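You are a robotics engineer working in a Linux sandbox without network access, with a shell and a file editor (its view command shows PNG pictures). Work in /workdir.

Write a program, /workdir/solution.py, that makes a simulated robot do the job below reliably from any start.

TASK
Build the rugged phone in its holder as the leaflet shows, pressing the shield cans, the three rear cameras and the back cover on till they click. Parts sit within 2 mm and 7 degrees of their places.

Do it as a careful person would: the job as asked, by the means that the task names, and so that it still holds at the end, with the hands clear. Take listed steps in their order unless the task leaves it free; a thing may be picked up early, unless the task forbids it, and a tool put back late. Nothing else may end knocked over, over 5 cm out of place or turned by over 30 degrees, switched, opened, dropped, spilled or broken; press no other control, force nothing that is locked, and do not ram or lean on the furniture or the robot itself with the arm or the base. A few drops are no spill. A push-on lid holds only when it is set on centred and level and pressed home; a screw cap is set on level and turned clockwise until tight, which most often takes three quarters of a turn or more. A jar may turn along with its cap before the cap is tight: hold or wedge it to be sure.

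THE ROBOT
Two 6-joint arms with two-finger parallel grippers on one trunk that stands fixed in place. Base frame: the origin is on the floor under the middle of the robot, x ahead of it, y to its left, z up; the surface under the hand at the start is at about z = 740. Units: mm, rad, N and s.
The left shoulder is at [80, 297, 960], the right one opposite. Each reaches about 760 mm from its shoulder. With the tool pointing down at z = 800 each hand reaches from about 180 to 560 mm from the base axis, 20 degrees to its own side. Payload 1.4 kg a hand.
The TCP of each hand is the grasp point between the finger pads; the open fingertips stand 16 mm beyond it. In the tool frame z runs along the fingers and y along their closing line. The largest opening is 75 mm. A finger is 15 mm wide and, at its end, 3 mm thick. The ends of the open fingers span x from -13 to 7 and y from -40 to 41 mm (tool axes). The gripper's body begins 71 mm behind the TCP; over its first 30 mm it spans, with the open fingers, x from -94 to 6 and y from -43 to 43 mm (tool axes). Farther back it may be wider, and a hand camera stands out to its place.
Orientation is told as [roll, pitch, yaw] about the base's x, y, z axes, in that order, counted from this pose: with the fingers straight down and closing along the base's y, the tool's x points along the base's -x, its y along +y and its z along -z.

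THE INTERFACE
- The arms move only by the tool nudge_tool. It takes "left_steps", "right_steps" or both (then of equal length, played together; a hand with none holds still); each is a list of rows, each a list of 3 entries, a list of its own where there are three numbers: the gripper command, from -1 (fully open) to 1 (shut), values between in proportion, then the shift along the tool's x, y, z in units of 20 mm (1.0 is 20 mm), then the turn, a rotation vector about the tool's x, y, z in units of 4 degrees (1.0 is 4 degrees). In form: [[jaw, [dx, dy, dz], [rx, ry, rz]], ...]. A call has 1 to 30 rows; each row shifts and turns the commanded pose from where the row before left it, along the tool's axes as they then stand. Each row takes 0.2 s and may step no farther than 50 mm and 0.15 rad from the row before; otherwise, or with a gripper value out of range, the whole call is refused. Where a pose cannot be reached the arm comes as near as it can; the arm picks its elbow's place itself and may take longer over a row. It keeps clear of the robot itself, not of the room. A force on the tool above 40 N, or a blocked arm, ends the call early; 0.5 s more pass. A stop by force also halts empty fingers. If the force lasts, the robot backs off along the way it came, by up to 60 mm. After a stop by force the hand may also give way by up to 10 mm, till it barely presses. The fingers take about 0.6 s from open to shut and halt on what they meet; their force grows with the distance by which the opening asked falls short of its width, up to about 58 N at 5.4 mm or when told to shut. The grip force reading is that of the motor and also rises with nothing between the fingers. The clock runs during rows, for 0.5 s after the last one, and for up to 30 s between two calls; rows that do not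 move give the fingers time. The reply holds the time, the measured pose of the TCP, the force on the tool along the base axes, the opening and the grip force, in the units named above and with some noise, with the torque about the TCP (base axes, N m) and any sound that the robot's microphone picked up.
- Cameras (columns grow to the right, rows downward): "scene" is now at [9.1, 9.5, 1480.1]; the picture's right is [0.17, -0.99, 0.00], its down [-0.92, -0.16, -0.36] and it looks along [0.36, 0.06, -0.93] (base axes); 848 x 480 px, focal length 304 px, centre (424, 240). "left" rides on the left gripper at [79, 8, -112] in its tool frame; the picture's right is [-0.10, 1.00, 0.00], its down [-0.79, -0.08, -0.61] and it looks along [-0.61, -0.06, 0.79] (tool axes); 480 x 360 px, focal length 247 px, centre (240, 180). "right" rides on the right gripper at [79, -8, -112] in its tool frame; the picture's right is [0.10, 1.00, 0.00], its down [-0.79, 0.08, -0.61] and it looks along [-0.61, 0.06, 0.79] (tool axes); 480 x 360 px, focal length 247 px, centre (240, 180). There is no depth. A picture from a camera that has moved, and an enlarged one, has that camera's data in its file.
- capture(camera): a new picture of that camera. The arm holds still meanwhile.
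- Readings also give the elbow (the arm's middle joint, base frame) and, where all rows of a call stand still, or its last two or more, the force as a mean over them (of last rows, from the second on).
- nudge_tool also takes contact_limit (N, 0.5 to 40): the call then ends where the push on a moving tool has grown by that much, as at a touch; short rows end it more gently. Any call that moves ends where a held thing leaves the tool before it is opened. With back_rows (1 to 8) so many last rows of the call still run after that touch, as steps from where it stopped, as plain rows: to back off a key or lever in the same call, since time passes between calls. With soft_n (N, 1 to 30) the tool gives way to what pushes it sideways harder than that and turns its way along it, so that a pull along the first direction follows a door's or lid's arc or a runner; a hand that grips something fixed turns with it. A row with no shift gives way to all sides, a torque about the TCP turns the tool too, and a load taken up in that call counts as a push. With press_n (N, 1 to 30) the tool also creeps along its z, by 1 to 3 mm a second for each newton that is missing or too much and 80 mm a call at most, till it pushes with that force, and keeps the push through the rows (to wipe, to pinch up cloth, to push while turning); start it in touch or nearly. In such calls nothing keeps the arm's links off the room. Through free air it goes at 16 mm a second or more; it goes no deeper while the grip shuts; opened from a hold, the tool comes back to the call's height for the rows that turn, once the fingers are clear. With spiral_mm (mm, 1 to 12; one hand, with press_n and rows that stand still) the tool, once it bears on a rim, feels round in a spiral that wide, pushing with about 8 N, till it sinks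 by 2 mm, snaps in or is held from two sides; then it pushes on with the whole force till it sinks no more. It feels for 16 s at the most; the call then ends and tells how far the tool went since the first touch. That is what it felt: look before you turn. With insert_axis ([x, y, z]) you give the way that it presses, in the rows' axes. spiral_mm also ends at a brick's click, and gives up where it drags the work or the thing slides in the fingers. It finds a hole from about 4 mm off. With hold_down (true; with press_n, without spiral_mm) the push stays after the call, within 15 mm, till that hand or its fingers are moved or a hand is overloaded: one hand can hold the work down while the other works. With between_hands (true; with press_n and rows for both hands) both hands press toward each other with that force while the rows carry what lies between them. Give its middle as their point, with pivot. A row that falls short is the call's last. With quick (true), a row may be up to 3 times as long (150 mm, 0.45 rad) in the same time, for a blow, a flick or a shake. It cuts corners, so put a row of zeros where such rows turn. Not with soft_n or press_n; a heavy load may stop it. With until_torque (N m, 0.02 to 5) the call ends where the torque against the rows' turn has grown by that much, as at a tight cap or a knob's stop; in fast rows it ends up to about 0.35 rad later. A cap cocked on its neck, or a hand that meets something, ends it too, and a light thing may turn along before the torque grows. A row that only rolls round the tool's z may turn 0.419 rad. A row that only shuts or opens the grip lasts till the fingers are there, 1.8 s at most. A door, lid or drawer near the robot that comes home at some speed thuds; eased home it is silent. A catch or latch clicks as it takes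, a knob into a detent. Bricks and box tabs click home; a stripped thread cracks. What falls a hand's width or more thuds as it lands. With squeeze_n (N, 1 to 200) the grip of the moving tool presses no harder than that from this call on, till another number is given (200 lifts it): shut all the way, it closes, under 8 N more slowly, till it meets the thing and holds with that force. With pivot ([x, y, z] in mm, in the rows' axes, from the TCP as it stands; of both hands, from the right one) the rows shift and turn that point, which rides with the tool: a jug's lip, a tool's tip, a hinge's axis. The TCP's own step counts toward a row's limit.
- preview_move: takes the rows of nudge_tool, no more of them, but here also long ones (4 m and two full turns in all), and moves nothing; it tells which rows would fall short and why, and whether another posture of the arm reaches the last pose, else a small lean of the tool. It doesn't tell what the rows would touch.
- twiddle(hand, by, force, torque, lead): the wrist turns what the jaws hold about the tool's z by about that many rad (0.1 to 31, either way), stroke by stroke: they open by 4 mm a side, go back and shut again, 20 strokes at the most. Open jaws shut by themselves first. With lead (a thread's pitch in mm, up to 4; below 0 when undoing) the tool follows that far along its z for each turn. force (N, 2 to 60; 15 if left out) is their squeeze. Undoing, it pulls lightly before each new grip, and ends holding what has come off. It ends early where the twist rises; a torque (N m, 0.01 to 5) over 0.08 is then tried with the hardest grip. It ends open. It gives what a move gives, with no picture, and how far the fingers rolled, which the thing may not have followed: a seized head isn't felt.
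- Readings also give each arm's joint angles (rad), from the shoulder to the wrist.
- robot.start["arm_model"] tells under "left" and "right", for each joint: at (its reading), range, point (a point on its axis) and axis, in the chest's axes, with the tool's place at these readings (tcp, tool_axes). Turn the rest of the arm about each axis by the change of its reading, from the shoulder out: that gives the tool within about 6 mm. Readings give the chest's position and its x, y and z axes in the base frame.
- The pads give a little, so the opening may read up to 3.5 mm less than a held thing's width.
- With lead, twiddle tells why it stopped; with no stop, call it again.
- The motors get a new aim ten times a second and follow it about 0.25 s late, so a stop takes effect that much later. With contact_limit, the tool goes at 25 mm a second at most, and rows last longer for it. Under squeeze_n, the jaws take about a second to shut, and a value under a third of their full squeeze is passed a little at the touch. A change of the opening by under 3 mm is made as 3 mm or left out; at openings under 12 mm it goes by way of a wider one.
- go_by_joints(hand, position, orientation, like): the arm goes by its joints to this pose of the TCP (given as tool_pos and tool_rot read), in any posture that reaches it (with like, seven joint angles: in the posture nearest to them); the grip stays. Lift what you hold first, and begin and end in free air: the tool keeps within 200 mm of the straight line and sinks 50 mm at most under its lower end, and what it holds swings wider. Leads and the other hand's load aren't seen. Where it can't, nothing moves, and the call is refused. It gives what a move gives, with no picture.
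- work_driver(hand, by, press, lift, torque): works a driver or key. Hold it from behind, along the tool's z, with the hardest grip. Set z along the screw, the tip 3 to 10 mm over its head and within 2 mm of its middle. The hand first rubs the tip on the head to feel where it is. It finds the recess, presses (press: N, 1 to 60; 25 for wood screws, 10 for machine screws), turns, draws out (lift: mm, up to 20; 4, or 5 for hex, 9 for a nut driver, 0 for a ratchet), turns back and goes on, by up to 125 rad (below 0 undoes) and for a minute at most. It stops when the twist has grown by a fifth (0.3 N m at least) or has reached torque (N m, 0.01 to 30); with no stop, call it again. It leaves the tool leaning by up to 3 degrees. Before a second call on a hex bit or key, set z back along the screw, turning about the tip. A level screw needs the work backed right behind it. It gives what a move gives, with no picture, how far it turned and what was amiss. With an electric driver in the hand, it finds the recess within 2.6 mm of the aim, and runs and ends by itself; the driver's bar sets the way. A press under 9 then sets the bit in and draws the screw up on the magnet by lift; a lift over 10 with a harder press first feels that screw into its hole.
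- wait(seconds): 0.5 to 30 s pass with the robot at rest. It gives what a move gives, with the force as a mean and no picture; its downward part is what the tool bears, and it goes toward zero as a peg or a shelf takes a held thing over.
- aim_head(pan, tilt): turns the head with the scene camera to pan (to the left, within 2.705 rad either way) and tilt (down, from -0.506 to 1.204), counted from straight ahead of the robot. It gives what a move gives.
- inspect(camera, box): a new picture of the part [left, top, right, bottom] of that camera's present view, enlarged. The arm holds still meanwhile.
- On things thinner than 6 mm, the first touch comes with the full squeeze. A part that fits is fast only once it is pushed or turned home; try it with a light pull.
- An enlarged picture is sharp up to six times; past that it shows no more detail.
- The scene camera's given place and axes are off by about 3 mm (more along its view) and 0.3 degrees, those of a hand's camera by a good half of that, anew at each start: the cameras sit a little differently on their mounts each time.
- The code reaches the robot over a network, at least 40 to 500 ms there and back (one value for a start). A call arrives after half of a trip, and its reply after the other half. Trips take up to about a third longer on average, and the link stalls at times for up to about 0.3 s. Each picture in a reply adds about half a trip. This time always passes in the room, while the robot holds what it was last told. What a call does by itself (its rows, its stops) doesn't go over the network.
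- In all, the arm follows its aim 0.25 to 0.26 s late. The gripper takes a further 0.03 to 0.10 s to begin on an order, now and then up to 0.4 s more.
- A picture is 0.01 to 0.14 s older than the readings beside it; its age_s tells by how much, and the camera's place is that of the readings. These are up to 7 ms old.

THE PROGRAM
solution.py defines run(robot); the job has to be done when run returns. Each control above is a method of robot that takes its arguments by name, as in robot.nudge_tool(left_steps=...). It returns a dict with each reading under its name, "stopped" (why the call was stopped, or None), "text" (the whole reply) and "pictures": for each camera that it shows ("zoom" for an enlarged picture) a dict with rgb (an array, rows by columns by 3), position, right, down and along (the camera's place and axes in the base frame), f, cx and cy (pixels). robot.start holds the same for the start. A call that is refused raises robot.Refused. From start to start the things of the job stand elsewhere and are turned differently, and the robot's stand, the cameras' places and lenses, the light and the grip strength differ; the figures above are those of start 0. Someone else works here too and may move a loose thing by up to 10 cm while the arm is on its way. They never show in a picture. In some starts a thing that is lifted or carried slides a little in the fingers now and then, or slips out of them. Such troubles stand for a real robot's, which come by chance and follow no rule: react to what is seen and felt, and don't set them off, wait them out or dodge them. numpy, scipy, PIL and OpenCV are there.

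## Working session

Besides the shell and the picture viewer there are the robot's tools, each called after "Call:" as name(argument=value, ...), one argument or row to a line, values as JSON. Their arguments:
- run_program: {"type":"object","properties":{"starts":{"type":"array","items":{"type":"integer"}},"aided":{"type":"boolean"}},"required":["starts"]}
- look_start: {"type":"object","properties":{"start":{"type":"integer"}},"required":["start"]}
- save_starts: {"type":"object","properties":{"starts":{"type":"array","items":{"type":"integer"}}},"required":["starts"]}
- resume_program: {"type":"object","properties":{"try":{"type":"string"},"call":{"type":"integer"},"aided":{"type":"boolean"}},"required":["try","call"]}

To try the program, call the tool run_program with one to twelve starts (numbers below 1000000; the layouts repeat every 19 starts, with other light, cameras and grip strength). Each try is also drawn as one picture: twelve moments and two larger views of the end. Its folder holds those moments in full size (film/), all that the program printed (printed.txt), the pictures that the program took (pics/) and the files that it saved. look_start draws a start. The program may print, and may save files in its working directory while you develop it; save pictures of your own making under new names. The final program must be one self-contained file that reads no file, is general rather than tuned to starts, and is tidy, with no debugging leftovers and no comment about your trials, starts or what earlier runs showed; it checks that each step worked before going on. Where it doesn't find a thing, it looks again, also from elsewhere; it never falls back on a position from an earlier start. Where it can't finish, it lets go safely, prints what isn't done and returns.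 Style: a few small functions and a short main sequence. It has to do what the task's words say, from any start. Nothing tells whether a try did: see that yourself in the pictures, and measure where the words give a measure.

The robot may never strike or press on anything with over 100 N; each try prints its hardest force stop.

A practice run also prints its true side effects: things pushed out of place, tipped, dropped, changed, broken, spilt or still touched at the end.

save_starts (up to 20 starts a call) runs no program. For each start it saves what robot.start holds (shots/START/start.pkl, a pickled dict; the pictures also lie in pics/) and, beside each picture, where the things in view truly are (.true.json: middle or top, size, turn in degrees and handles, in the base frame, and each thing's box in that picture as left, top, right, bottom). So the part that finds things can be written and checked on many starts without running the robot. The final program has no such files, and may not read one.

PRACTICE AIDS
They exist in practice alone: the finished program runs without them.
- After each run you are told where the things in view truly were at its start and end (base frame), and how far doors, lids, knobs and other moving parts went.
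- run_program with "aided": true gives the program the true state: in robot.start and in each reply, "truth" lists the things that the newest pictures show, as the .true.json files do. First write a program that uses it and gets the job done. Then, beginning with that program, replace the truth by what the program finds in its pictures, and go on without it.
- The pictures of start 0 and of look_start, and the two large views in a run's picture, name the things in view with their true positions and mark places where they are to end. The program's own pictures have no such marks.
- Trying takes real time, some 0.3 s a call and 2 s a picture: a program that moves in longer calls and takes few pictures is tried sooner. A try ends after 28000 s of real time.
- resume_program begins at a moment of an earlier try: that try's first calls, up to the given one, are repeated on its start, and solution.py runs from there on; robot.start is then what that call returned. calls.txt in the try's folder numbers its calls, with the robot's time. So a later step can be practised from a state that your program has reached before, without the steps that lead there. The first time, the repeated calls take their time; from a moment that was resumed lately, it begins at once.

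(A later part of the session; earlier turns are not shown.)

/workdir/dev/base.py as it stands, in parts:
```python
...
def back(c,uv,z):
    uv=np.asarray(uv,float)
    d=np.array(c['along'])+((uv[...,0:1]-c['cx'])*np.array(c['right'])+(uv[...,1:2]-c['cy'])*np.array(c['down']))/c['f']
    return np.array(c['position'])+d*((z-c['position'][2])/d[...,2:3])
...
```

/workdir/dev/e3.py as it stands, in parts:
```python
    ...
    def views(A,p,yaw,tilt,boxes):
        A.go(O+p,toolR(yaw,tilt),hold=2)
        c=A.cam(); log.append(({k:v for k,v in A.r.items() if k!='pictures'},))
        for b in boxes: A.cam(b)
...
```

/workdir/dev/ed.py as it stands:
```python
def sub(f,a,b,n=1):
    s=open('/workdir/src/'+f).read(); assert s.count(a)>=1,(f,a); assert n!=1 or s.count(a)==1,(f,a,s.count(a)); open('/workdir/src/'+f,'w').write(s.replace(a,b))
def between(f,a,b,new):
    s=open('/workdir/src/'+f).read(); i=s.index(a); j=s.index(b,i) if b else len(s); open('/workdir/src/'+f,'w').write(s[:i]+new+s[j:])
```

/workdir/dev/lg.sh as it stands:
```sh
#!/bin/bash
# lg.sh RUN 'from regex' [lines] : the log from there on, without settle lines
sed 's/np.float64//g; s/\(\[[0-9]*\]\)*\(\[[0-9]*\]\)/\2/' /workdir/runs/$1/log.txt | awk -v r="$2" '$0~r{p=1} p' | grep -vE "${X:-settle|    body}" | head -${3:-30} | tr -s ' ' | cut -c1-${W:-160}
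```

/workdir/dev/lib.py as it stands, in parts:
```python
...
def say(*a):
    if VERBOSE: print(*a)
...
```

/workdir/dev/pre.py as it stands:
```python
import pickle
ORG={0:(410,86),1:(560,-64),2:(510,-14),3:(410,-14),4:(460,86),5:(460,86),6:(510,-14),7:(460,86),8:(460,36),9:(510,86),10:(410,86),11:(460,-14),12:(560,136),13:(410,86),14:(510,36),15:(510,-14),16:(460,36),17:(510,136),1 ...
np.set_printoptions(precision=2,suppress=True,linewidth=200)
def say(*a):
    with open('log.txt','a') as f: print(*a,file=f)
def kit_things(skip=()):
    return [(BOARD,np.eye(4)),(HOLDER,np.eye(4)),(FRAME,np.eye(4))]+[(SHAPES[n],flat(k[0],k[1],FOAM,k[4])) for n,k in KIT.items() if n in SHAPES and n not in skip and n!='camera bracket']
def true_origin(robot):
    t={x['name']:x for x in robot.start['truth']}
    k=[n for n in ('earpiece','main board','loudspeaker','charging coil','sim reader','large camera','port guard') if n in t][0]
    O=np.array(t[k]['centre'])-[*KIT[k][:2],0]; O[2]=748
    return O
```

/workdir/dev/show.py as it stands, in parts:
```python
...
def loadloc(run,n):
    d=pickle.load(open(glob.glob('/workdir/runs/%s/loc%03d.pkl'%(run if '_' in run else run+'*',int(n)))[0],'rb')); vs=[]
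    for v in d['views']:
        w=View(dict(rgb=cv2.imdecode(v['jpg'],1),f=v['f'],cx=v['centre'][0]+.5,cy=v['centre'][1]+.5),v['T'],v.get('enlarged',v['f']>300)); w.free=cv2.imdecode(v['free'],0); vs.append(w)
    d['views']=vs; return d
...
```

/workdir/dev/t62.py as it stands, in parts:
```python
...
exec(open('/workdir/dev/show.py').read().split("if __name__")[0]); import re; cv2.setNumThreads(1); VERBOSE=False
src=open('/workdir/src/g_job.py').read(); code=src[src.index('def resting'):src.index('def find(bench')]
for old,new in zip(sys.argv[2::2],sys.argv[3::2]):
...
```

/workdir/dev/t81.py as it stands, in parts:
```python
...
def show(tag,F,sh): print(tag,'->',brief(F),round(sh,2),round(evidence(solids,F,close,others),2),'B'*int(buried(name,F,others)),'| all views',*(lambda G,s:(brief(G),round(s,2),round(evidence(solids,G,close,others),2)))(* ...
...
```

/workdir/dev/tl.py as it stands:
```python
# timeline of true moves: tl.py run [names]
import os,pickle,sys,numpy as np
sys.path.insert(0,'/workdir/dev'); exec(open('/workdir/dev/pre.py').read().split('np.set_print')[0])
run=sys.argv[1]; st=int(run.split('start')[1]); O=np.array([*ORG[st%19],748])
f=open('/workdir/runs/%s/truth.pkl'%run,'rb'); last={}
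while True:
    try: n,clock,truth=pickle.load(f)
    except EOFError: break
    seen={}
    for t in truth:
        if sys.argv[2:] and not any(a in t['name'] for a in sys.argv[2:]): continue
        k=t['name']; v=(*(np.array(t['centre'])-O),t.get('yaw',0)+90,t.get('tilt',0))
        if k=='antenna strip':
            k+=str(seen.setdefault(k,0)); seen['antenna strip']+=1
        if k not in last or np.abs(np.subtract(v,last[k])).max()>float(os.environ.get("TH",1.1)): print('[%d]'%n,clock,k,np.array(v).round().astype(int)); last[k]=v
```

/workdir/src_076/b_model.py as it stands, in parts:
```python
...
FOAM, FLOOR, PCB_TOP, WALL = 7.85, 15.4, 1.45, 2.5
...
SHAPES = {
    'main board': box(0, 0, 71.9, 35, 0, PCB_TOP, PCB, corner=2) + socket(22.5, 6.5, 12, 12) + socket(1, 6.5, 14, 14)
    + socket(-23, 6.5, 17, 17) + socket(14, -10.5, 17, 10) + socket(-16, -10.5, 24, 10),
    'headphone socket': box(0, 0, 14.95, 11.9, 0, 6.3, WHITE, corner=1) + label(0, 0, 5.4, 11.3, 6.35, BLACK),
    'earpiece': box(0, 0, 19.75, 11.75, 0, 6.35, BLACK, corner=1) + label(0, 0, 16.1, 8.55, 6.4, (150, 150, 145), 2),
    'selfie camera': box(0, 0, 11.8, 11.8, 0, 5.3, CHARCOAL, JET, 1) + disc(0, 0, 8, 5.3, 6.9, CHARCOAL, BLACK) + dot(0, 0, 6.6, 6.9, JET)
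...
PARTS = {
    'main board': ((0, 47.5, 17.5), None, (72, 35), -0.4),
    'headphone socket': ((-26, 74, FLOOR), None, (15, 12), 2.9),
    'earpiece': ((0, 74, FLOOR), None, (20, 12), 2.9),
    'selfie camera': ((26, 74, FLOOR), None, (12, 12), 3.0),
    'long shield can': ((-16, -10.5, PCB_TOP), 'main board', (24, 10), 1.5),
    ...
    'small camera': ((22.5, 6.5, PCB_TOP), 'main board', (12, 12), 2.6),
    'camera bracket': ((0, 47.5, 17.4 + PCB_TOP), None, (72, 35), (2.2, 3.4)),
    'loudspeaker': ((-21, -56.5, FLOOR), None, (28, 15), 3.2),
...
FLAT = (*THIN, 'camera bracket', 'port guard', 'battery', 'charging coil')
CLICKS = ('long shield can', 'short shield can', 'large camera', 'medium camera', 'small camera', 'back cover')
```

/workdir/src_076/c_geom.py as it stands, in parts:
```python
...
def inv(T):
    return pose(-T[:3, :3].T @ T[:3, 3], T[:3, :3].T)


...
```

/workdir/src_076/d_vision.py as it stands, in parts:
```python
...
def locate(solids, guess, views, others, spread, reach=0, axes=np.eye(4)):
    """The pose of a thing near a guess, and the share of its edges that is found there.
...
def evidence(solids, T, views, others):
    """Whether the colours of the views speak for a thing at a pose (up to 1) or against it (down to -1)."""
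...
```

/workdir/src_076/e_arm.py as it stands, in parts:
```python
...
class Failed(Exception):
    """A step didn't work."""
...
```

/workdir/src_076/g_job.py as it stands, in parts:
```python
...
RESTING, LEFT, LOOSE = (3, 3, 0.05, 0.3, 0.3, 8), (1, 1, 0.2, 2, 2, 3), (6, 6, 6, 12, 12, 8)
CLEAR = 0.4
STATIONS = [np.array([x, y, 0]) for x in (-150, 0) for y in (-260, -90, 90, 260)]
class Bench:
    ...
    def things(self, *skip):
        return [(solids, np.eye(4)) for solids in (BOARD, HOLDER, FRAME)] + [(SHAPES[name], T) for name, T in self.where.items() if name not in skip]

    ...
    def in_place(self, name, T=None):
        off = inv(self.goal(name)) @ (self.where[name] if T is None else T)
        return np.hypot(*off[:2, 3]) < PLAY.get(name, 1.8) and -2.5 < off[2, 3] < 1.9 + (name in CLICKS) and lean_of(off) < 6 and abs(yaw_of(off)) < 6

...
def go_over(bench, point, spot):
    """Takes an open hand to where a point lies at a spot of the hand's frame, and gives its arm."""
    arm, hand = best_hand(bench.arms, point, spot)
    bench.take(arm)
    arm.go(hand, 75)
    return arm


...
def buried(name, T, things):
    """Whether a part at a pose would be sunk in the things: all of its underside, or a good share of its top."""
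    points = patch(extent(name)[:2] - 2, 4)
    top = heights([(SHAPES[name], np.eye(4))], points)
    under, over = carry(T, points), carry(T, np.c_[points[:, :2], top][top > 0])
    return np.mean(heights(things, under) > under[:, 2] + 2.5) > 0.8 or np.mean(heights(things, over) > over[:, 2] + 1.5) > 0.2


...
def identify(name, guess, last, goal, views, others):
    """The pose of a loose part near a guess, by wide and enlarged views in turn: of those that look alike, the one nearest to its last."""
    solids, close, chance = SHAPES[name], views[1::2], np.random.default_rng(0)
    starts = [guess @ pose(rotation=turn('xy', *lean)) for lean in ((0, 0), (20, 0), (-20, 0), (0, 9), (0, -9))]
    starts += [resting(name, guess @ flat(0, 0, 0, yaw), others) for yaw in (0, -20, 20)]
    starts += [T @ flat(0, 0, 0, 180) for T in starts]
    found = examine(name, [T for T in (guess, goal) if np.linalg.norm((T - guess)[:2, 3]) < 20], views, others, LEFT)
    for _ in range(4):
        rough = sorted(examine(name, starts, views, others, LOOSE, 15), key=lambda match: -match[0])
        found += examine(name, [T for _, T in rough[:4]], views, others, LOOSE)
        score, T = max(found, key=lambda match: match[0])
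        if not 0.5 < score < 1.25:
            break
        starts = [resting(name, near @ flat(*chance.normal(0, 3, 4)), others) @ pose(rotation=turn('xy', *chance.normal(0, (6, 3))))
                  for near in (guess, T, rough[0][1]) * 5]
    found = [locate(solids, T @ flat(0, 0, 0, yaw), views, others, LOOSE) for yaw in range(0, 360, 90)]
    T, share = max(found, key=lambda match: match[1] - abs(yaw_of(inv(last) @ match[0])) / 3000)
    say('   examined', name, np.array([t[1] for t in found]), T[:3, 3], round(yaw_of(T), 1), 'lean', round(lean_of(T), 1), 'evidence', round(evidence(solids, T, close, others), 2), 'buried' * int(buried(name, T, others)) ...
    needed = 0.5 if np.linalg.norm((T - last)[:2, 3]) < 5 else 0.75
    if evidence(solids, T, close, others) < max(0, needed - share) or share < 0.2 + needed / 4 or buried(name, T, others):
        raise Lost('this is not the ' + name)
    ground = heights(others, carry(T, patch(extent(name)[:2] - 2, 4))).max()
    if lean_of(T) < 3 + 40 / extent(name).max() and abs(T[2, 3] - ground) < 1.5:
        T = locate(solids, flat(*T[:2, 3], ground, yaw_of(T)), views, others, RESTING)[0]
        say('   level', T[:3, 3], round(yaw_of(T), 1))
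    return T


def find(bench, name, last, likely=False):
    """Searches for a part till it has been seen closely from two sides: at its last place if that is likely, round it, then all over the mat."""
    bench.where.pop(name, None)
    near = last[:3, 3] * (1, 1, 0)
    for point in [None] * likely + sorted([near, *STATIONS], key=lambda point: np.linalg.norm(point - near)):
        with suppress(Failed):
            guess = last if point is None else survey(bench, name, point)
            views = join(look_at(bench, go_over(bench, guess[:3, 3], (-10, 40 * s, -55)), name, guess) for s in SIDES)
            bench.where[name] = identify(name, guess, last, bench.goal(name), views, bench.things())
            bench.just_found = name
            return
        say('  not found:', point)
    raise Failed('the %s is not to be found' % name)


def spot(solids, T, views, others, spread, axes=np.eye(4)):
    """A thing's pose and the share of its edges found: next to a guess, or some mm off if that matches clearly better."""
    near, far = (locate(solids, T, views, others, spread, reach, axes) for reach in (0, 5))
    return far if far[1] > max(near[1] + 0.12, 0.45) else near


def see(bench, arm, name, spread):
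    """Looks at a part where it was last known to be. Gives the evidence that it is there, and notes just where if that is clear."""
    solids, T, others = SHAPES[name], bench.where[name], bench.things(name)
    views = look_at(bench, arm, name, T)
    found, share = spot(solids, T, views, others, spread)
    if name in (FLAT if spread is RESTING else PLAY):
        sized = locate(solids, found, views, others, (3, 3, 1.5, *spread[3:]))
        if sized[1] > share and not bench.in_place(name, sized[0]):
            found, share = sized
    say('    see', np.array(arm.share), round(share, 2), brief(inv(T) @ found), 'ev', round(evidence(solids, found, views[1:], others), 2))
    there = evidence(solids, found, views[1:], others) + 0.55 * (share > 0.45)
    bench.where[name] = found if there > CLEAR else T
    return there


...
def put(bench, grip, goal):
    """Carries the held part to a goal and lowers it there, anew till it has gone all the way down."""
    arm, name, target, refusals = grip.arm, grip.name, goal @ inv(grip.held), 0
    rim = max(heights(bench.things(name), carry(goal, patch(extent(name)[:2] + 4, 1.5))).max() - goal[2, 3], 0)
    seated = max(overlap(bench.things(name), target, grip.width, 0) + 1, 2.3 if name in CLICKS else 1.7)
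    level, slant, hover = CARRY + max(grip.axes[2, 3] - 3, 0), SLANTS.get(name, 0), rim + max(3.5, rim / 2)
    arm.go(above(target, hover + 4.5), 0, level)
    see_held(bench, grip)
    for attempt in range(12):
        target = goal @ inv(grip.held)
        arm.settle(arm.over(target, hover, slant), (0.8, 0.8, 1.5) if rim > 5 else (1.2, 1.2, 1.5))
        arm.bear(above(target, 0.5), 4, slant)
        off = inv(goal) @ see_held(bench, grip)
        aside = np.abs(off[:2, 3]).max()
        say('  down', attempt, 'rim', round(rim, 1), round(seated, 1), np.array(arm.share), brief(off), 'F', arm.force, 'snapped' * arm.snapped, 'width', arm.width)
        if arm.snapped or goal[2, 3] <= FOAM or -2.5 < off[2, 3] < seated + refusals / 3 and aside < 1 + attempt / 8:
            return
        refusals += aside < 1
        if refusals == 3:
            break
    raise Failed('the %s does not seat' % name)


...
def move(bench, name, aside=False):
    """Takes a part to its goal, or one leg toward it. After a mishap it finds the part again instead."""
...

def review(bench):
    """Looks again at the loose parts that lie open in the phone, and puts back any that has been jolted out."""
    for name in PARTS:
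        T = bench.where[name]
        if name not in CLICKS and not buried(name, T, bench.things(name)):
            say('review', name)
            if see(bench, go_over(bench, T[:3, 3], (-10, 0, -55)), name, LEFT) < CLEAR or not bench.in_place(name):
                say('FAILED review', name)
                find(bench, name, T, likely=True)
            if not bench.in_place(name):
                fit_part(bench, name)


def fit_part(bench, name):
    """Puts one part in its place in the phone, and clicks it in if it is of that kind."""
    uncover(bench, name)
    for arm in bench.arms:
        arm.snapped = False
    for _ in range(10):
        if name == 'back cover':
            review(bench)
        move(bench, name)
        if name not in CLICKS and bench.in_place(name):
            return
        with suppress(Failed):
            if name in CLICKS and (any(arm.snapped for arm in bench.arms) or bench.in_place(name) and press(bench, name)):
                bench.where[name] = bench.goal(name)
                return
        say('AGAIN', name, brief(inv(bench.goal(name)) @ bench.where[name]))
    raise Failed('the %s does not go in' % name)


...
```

```bash
cd /workdir && sed -n 1,12p dev/show.py; S=2 python3 dev/show.py 076_start182 161 171; python3 dev/tl.py 076_start182 earpiece; dev/lg.sh 076_start182 '^review earpiece' 22; dev/lg.sh 076_start181 '^review' 200 | grep -B2 -A3 "FAILED review" | head -30
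```

```text
# usage: show.py run n1 n2 ... : draws the located part in the saved views
import os
exec(open('/workdir/dev/lib.py').read())
def loadloc(run,n):
    d=pickle.load(open(glob.glob('/workdir/runs/%s/loc%03d.pkl'%(run if '_' in run else run+'*',int(n)))[0],'rb')); vs=[]
    for v in d['views']:
        w=View(dict(rgb=cv2.imdecode(v['jpg'],1),f=v['f'],cx=v['centre'][0]+.5,cy=v['centre'][1]+.5),v['T'],v.get('enlarged',v['f']>300)); w.free=cv2.imdecode(v['free'],0); vs.append(w)
    d['views']=vs; return d
if __name__=='__main__':
    ims=[]; a=sys.argv[2:]; wide='-w' in a; plain='-p' in a; env='-e' in a
    for n in [x for x in a if x[0]!='-']:
        d=loadloc(sys.argv[1],n)
[0] None earpiece [ 43 225  11  90   0]
[49] None earpiece [ 0 73 28  0  0]
[50] None earpiece [ 0 74 19  0  0]
[177] None earpiece [-1 73 23 -1  2]
[178] None earpiece [ 0 76 20  0 16]
[179] None earpiece [ 0 73 20  0 11]
[180] None earpiece [ 0 74 19  0  0]
review earpiece
[161] see [0.79] 0.71 [ 3.8 -3.72 0.98] [-1.4 0.6 -0.7] ev 0.43
FAILED review earpiece
[171] examined earpiece [0.75 0.41 0.75 0.41] [-0.9 74.47 17.51] -0.8 lean 2.2 evidence 0.71 
earpiece right 90 25 cost 5.72 [5 5] clock 1331.8
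[172] see [0.79] 0.56 [ 1.54 -3.79 -0. ] [-0. -0. 1.7] ev 0.62
[173] see [0.8] 0.68 [ 0.35 -0.28 -0. ] [-0. 0. 0.6] ev 0.38
[174] see [0.78] 0.68 [ 0.37 0.21 -0. ] [-0. -0. -0.] ev 0.36
[175] see [0.75] 0.64 [-0.25 -0.06 -0. ] [-0. 0. -0.] ev 0.27
[176] see [0.8] 0.63 [ 0.14 0.11 -0. ] [-0. -0. -0.] ev 0.31
[177] see [0.73] 0.43 [-0.18 -0.23 -0. ] [-0. 0. 0.1] ev 0.38
 gripped 18.9 of 20 in hand [ 0.11 -0.66 0.02] [0.03 0.29 0.15]
[178] in hand 0.88 [ 0.17 0.02 -0.01] [ 0. 2.2 -0. ] 
[179] in hand 0.75 [4.01 0.04 0.04] [-0.1 -4.5 0. ] SLID
 down 0 rim 1.5 1.7 [0.81] [0.39 3.85 1.45] [ 4.7 0.4 -0.2] F [-3.6 -2.5 2.9] width 18.9
[180] in hand 0.75 [0.25 0.03 0.01] [-0. -0.4 0. ] 
 down 1 rim 1.5 1.7 [0.79] [0.37 0.38 1.14] [ 0.3 0.2 -0.1] F [-1.8 -0.8 2.7] width 18.9
 released [0. 0. 0.] [0.05 0.03 0.1 ] 0.0
[181] see [0.79] 0.77 [0.02 0.06 0.01] [-0.2 0.2 -0. ] ev 0.62
 left [0.4 0.44 0.01] [-0.2 0.2 -0.1]
review selfie camera
[182] see [0.82] 0.51 [ 0.12 -0.07 -0.01] [1. 0.1 0.3] ev 0.76
review earpiece
[173] see [0.8] 0.73 [-0.16 -2.9 0. ] [ 0. 0.1 -0. ] ev 0.58
FAILED review earpiece
[183] examined earpiece [0.69 0.43 0.69 0.43] [-0.23 73.78 15.06] 0.1 lean 0.2 evidence 0.75 
[184] level [-0.47 73.82 15.42] 0.0
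review selfie camera
--
review loudspeaker
[187] see [0.86] 0.56 [ 3.64 -3.52 0.02] [0.7 0.1 0.2] ev 0.49
FAILED review loudspeaker
[197] examined loudspeaker [0.59 0.26 0.59 0.26] [-21.36 -56.36 15.8 ] -0.2 lean 1.3 evidence 0.74 
[198] level [-21.05 -56.6 15.45] 0.1
review vibration motor
```

View /workdir/v/a.png

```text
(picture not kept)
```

```bash
cd /workdir && S=640 python3 dev/show.py 076_start182 160 161 171
```

```text
(no output)
```

View /workdir/v/a.png

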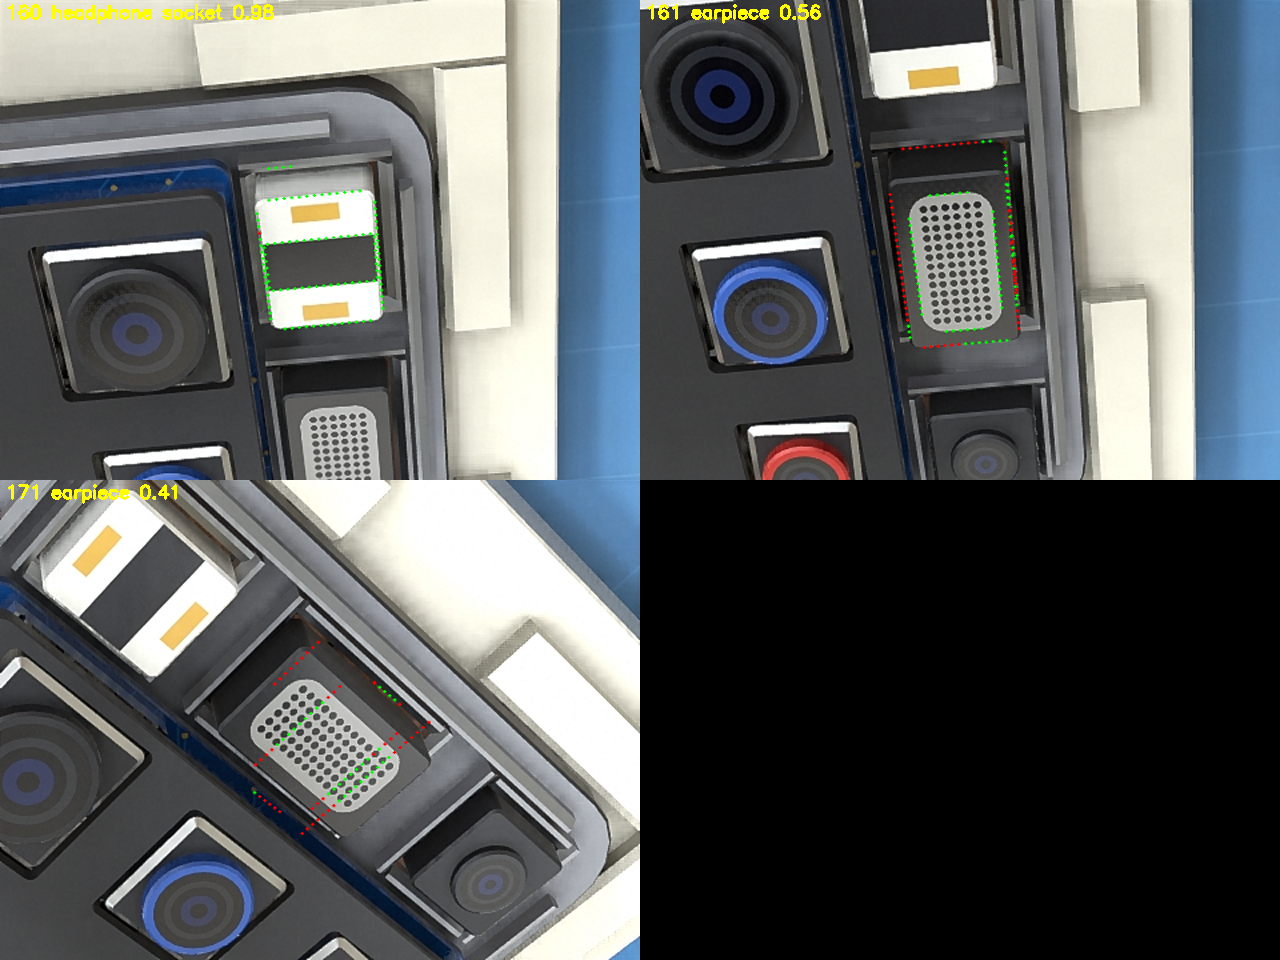

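```bash
cd /workdir && python3 - <<'E'
import re,glob,numpy as np,collections
D=collections.defaultdict(list)
for p in ('071','074','076'):
  for r in sorted(glob.glob('/workdir/runs/%s_*'%p)):
    for l in open(r+'/log.txt'):
        l=re.sub(r'^(\[\d+\])+','',l)
        m=re.match(r'([a-z ]+) (left|right) (\d+) (-?\d+) cost',l)
        if m: name=m[1];via='via' in l;yaw=int(m[3]);tilt=int(m[4]);see=None
        m=re.match(r' +see \[.*?\] (\S+) \[(.*?)\]',l)
        if m: see=[float(m[1]),*map(float,m[2].split())]
        m=re.match(r' +left \[(.*?)\]',l)
        if m and not via:
            x,y,z=map(float,m[1].split()); c,s=np.cos(np.radians(yaw)),np.sin(np.radians(yaw))
            D[name].append((see[0],c*x+s*y,-s*x+c*y,z,c*see[1]+s*see[2]))
for n,v in D.items():
    v=np.array(v); print('%-20s'%n,len(v),'share',np.median(v[:,0]).round(2),'ahead',np.median(v[:,1]).round(2),v[:,1].std().round(2),'side',np.median(v[:,2]).round(2),v[:,2].std().round(2),'z',np.median(v[:,3]).round(2),'see ahead',np.median(v[:,4]).round(2))
E
grep -h "examined camera bracket" runs/0[67]*/log.txt | grep -E "\[ *-?[01]\.[0-9]+ +4[678]" | sed 's/.*examined//' | cut -c1-110 | head -12
```

```text
main board           35 share 0.83 ahead -0.04 0.35 side 0.18 0.22 z 0.17 see ahead 0.08
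headphone socket     36 share 0.88 ahead 0.0 0.22 side 0.06 0.25 z 0.06 see ahead 0.2
earpiece             36 share 0.62 ahead 0.03 0.29 side -0.1 0.34 z 0.02 see ahead 0.04
selfie camera        36 share 0.42 ahead -0.08 0.39 side -0.04 0.61 z 0.01 see ahead 0.11
long shield can      35 share 0.82 ahead 0.28 0.26 side 0.05 0.16 z 1.23 see ahead 0.3
short shield can     35 share 0.72 ahead 0.36 0.28 side 0.03 0.15 z 1.23 see ahead 0.3
large camera         35 share 0.79 ahead 0.12 0.3 side 0.14 0.13 z 1.22 see ahead -0.06
medium camera        36 share 0.83 ahead 0.3 0.3 side 0.16 0.16 z 1.2 see ahead 0.08
small camera         36 share 0.8 ahead 0.2 0.28 side 0.06 0.23 z 1.18 see ahead -0.23
camera bracket       33 share 0.51 ahead 0.71 0.51 side 0.42 0.26 z 0.07 see ahead 0.69
loudspeaker          34 share 0.68 ahead 0.02 0.53 side -0.03 0.29 z 0.0 see ahead -0.02
vibration motor      33 share 0.85 ahead 0.2 0.27 side -0.08 0.19 z 0.05 see ahead 0.32
sim reader           33 share 0.73 ahead -0.35 0.42 side -0.12 0.26 z 0.04 see ahead -0.22
charge port board    33 share 0.77 ahead 0.03 0.52 side 0.0 0.34 z 0.14 see ahead 0.16
port guard           33 share 0.91 ahead 0.17 0.51 side -0.2 0.41 z 0.16 see ahead 0.25
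far antenna strip    33 share 0.71 ahead -0.03 0.31 side -0.17 0.28 z -0.02 see ahead -0.42
near antenna strip   32 share 0.58 ahead 0.11 0.35 side 0.06 0.27 z 0.0 see ahead -0.15
battery              32 share 0.89 ahead -0.12 0.29 side -0.15 0.23 z 0.11 see ahead 0.0
charging coil        33 share 0.75 ahead 0.18 0.37 side 0.14 0.49 z 0.1 see ahead 0.14
back cover           30 share 0.96 ahead -0.04 0.29 side 0.22 0.4 z 0.92 see ahead 0.02
 camera bracket [0.57 0.14 0.49 0.17] [ 0.48 47.93 20.23] 0.2 lean 1.5 evidence 0.72 
 camera bracket [0.5  0.14 0.42 0.18] [ 0.23 47.48 20.48] 0.6 lean 1.3 evidence 0.75 
 camera bracket [0.44 0.19 0.32 0.23] [-1.08 47.21 20.51] 0.1 lean 0.8 evidence 0.64 
```

```bash
cd /workdir && python3 - <<'E'
exec(open('/workdir/dev/ed.py').read())
between('g_job.py',"def spot(","def see(",'''def spot(solids, T, views, others, spread, axes=np.eye(4)):
    """A thing's pose and the share of its edges found: next to a guess, or some mm off if edges and colours match better there."""
    near, far = (locate(solids, T, views, others, spread, reach, axes) for reach in (0, 5))
    if far[1] > max(near[1] + 0.12, 0.45):
        return max(near, far, key=lambda match: evidence(solids, match[0], views[1:], others))
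    return near


''')
sub('g_job.py',"abs(T[2, 3] - ground) < 1.5:","abs(T[2, 3] - ground) < (1.5 if name in FLAT else 3):")
sub('g_job.py','''for point in [None] * likely + sorted([near, *STATIONS]''','''for point in [None] * likely + 2 * sorted([near, *STATIONS]''')
sub('g_job.py','''at its last place if that is likely, round it, then all over the mat."""''','''at its last place if that is likely, round it, then twice all over the mat."""''')
between('g_job.py',"def review(","def fit_part(",'''def review(bench, upto):
    """Looks again at the loose parts that lie open in the phone. If a jolt has shaken one out, checks them all closely and puts them back."""
    fitted = list(PARTS)[:list(PARTS).index(upto)]
    names = [name for name in fitted if name not in CLICKS and not buried(name, bench.where[name], bench.things(name))]
    for name in names:
        say('review', name)
        T = bench.where[name]
        if see(bench, go_over(bench, T[:3, 3], (-10, 0, -55)), name, LEFT) < CLEAR or not bench.in_place(name):
            say('FAILED review', name)
            find(bench, name, T, likely=True)
    if all(map(bench.in_place, names)):
        return
    for name in names:
        find(bench, name, bench.where[name], likely=True)
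    for name in 6 * names:
        if not bench.in_place(name):
            move(bench, name)
    if not all(map(bench.in_place, names)):
        raise Failed('parts that have been shaken out do not go back in')


''')
sub('g_job.py',"""        if name == 'back cover':
            review(bench)
""","""        if name in ('battery', 'back cover'):
            review(bench, name)
""")
sub('b_model.py',"'camera bracket': ((0, 47.5, 17.4 + PCB_TOP),","'camera bracket': ((0, 47.5, 18.2 + PCB_TOP),")
sub('b_model.py',"""'small camera', 'back cover')
""","""'small camera', 'back cover')
# How far above its seat a part may be let go, where that is not as usual: a narrow one tips over if it rests on a rim.
SEATED = {'far antenna strip': 1, 'near antenna strip': 1, 'camera bracket': 1, **dict.fromkeys(CLICKS, 2.3)}
""")
sub('g_job.py',"2.3 if name in CLICKS else 1.7)","SEATED.get(name, 1.7))")
E
grep -n "seated = " src/g_job.py; tail -5 src/b_model.py; head -5 src/c_geom.py
grep -hE "^  down 0 rim" runs/076_*/log.txt | wc -l
cat > dev/t84.py <<'E'
import re
exec(open('/workdir/dev/show.py').read().split("if __name__")[0])
for r in sorted(glob.glob('/workdir/runs/07[46]_*')):
    if r.endswith(('164','177')): continue
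    for l in open(r+'/log.txt'):
        m=re.match(r'\[(\d+)\](\[\d+\])* +(see \[.*?\]|in hand) (\S+) \[(.*?)\]',l)
        if not m: continue
        off=list(map(float,m[5].split()))
        if np.hypot(*off[:2])<1.3: continue
        d=loadloc(r.split('/')[-1],m[1]); s=SHAPES[d['name'][0]]
        near,far=(locate(s,d['guess'],d['views'],d['others'],d['spread'],k,d['axes']) for k in (0,5))
        if far[1]>max(near[1]+.12,.45):
            print(r[-3:],m[1],d['name'][0],m[3][:3],*['%.2f %s ev %.2f |'%(t[1],(inv(d['guess'])@t[0])[:3,3].round(1),evidence(s,t[0],d['views'][1:],d['others'])) for t in (near,far)])
E
export OMP_NUM_THREADS=1 OPENBLAS_NUM_THREADS=1; python3 dev/t84.py
```

```text
260:    seated = max(overlap(bench.things(name), target, grip.width, 0) + 1, SEATED.get(name, 1.7))
# Wide parts, whose size in a picture tells how far off they are.
FLAT = (*THIN, 'camera bracket', 'port guard', 'battery', 'charging coil')
CLICKS = ('long shield can', 'short shield can', 'large camera', 'medium camera', 'small camera', 'back cover')
# How far above its seat a part may be let go, where that is not as usual: a narrow one tips over if it rests on a rim.
SEATED = {'far antenna strip': 1, 'near antenna strip': 1, 'camera bracket': 1, **dict.fromkeys(CLICKS, 2.3)}
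# ---------------------------------------------------------------- poses

def pose(p=(0, 0, 0), rotation=np.eye(3)):
    T = np.eye(4)
    T[:3, :3], T[:3, 3] = rotation, p
239
160 49 selfie camera see 0.41 [ 0.4 -0.2  0. ] ev 0.74 | 0.66 [ 1.2  1.  -1. ] ev 0.78 |
161 73 small camera in  0.17 [-0.  0. -0.] ev 0.06 | 0.52 [ 1.6 -0.   0. ] ev 0.26 |
161 74 small camera in  0.20 [-0.  0. -0.] ev 0.03 | 0.59 [ 1.7 -0.  -0. ] ev 0.26 |
167 186 charging coil in  0.35 [0.7 0.3 0.9] ev 0.59 | 0.70 [2.1 1.2 0.1] ev 0.67 |
169 71 small camera in  0.20 [ 0.4 -0.   0. ] ev 0.08 | 0.49 [ 2. -0. -0.] ev 0.29 |
169 72 small camera in  0.21 [ 0.4 -0.   0. ] ev -0.01 | 0.55 [ 2. -0. -0.] ev 0.20 |
171 113 sim reader see 0.59 [-0.5 -0.8  0. ] ev 0.71 | 0.77 [-1.8 -0.9  1.1] ev 0.67 |
176 124 sim reader see 0.62 [-1.   0.1 -0.1] ev 0.70 | 0.74 [-2.3  0.   1. ] ev 0.69 |
180 62 large camera see 0.44 [-0.  -0.5  0. ] ev 0.06 | 0.79 [-0.2  1.4 -0. ] ev 0.21 |
181 173 earpiece see 0.53 [-0.2 -0.  -0. ] ev 0.76 | 0.73 [-0.2 -2.9  0. ] ev 0.58 |
181 187 loudspeaker see 0.41 [-0.2 -0.1 -0.1] ev 0.74 | 0.56 [ 3.6 -3.5  0. ] ev 0.49 |
182 161 earpiece see 0.56 [ 0.6 -0.7  0. ] ev 0.74 | 0.71 [ 3.8 -3.7  1. ] ev 0.43 |
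182 172 earpiece see 0.17 [-0.2 -0.5 -0. ] ev 0.24 | 0.56 [ 1.5 -3.8 -0. ] ev 0.62 |
182 179 earpiece in  0.62 [-0.   0.8  0. ] ev 0.30 | 0.75 [-0.   4.2  0. ] ev 0.40 |
183 202 battery in  0.76 [0.6 0.1 0.1] ev 0.38 | 0.94 [1.4 0.1 0.3] ev 0.43 |
```

```bash
cd /workdir && ls && cat dev/mk.sh && cat dev/final.sh && dev/mk.sh none && wc -l solution.py && python3 -c "import ast;ast.parse(open('solution.py').read())"
```

```text
__pycache__
dev
pics
runs
shots
solution.py
src
src_043
src_048
src_054
src_057
src_059
src_062
src_068
src_070
src_071
src_074
src_076
start0
v
#!/bin/bash
cd /workdir; cat src/[a-x]_*.py dev/pre.py dev/hooks.py dev/$1.py > solution.py
#!/bin/bash
# the program without its logging
cd /workdir; cat src/[a-x]_*.py | grep -vE '^\s*say\(|# dev$' > ${1:-solution.py}
1585 solution.py
```

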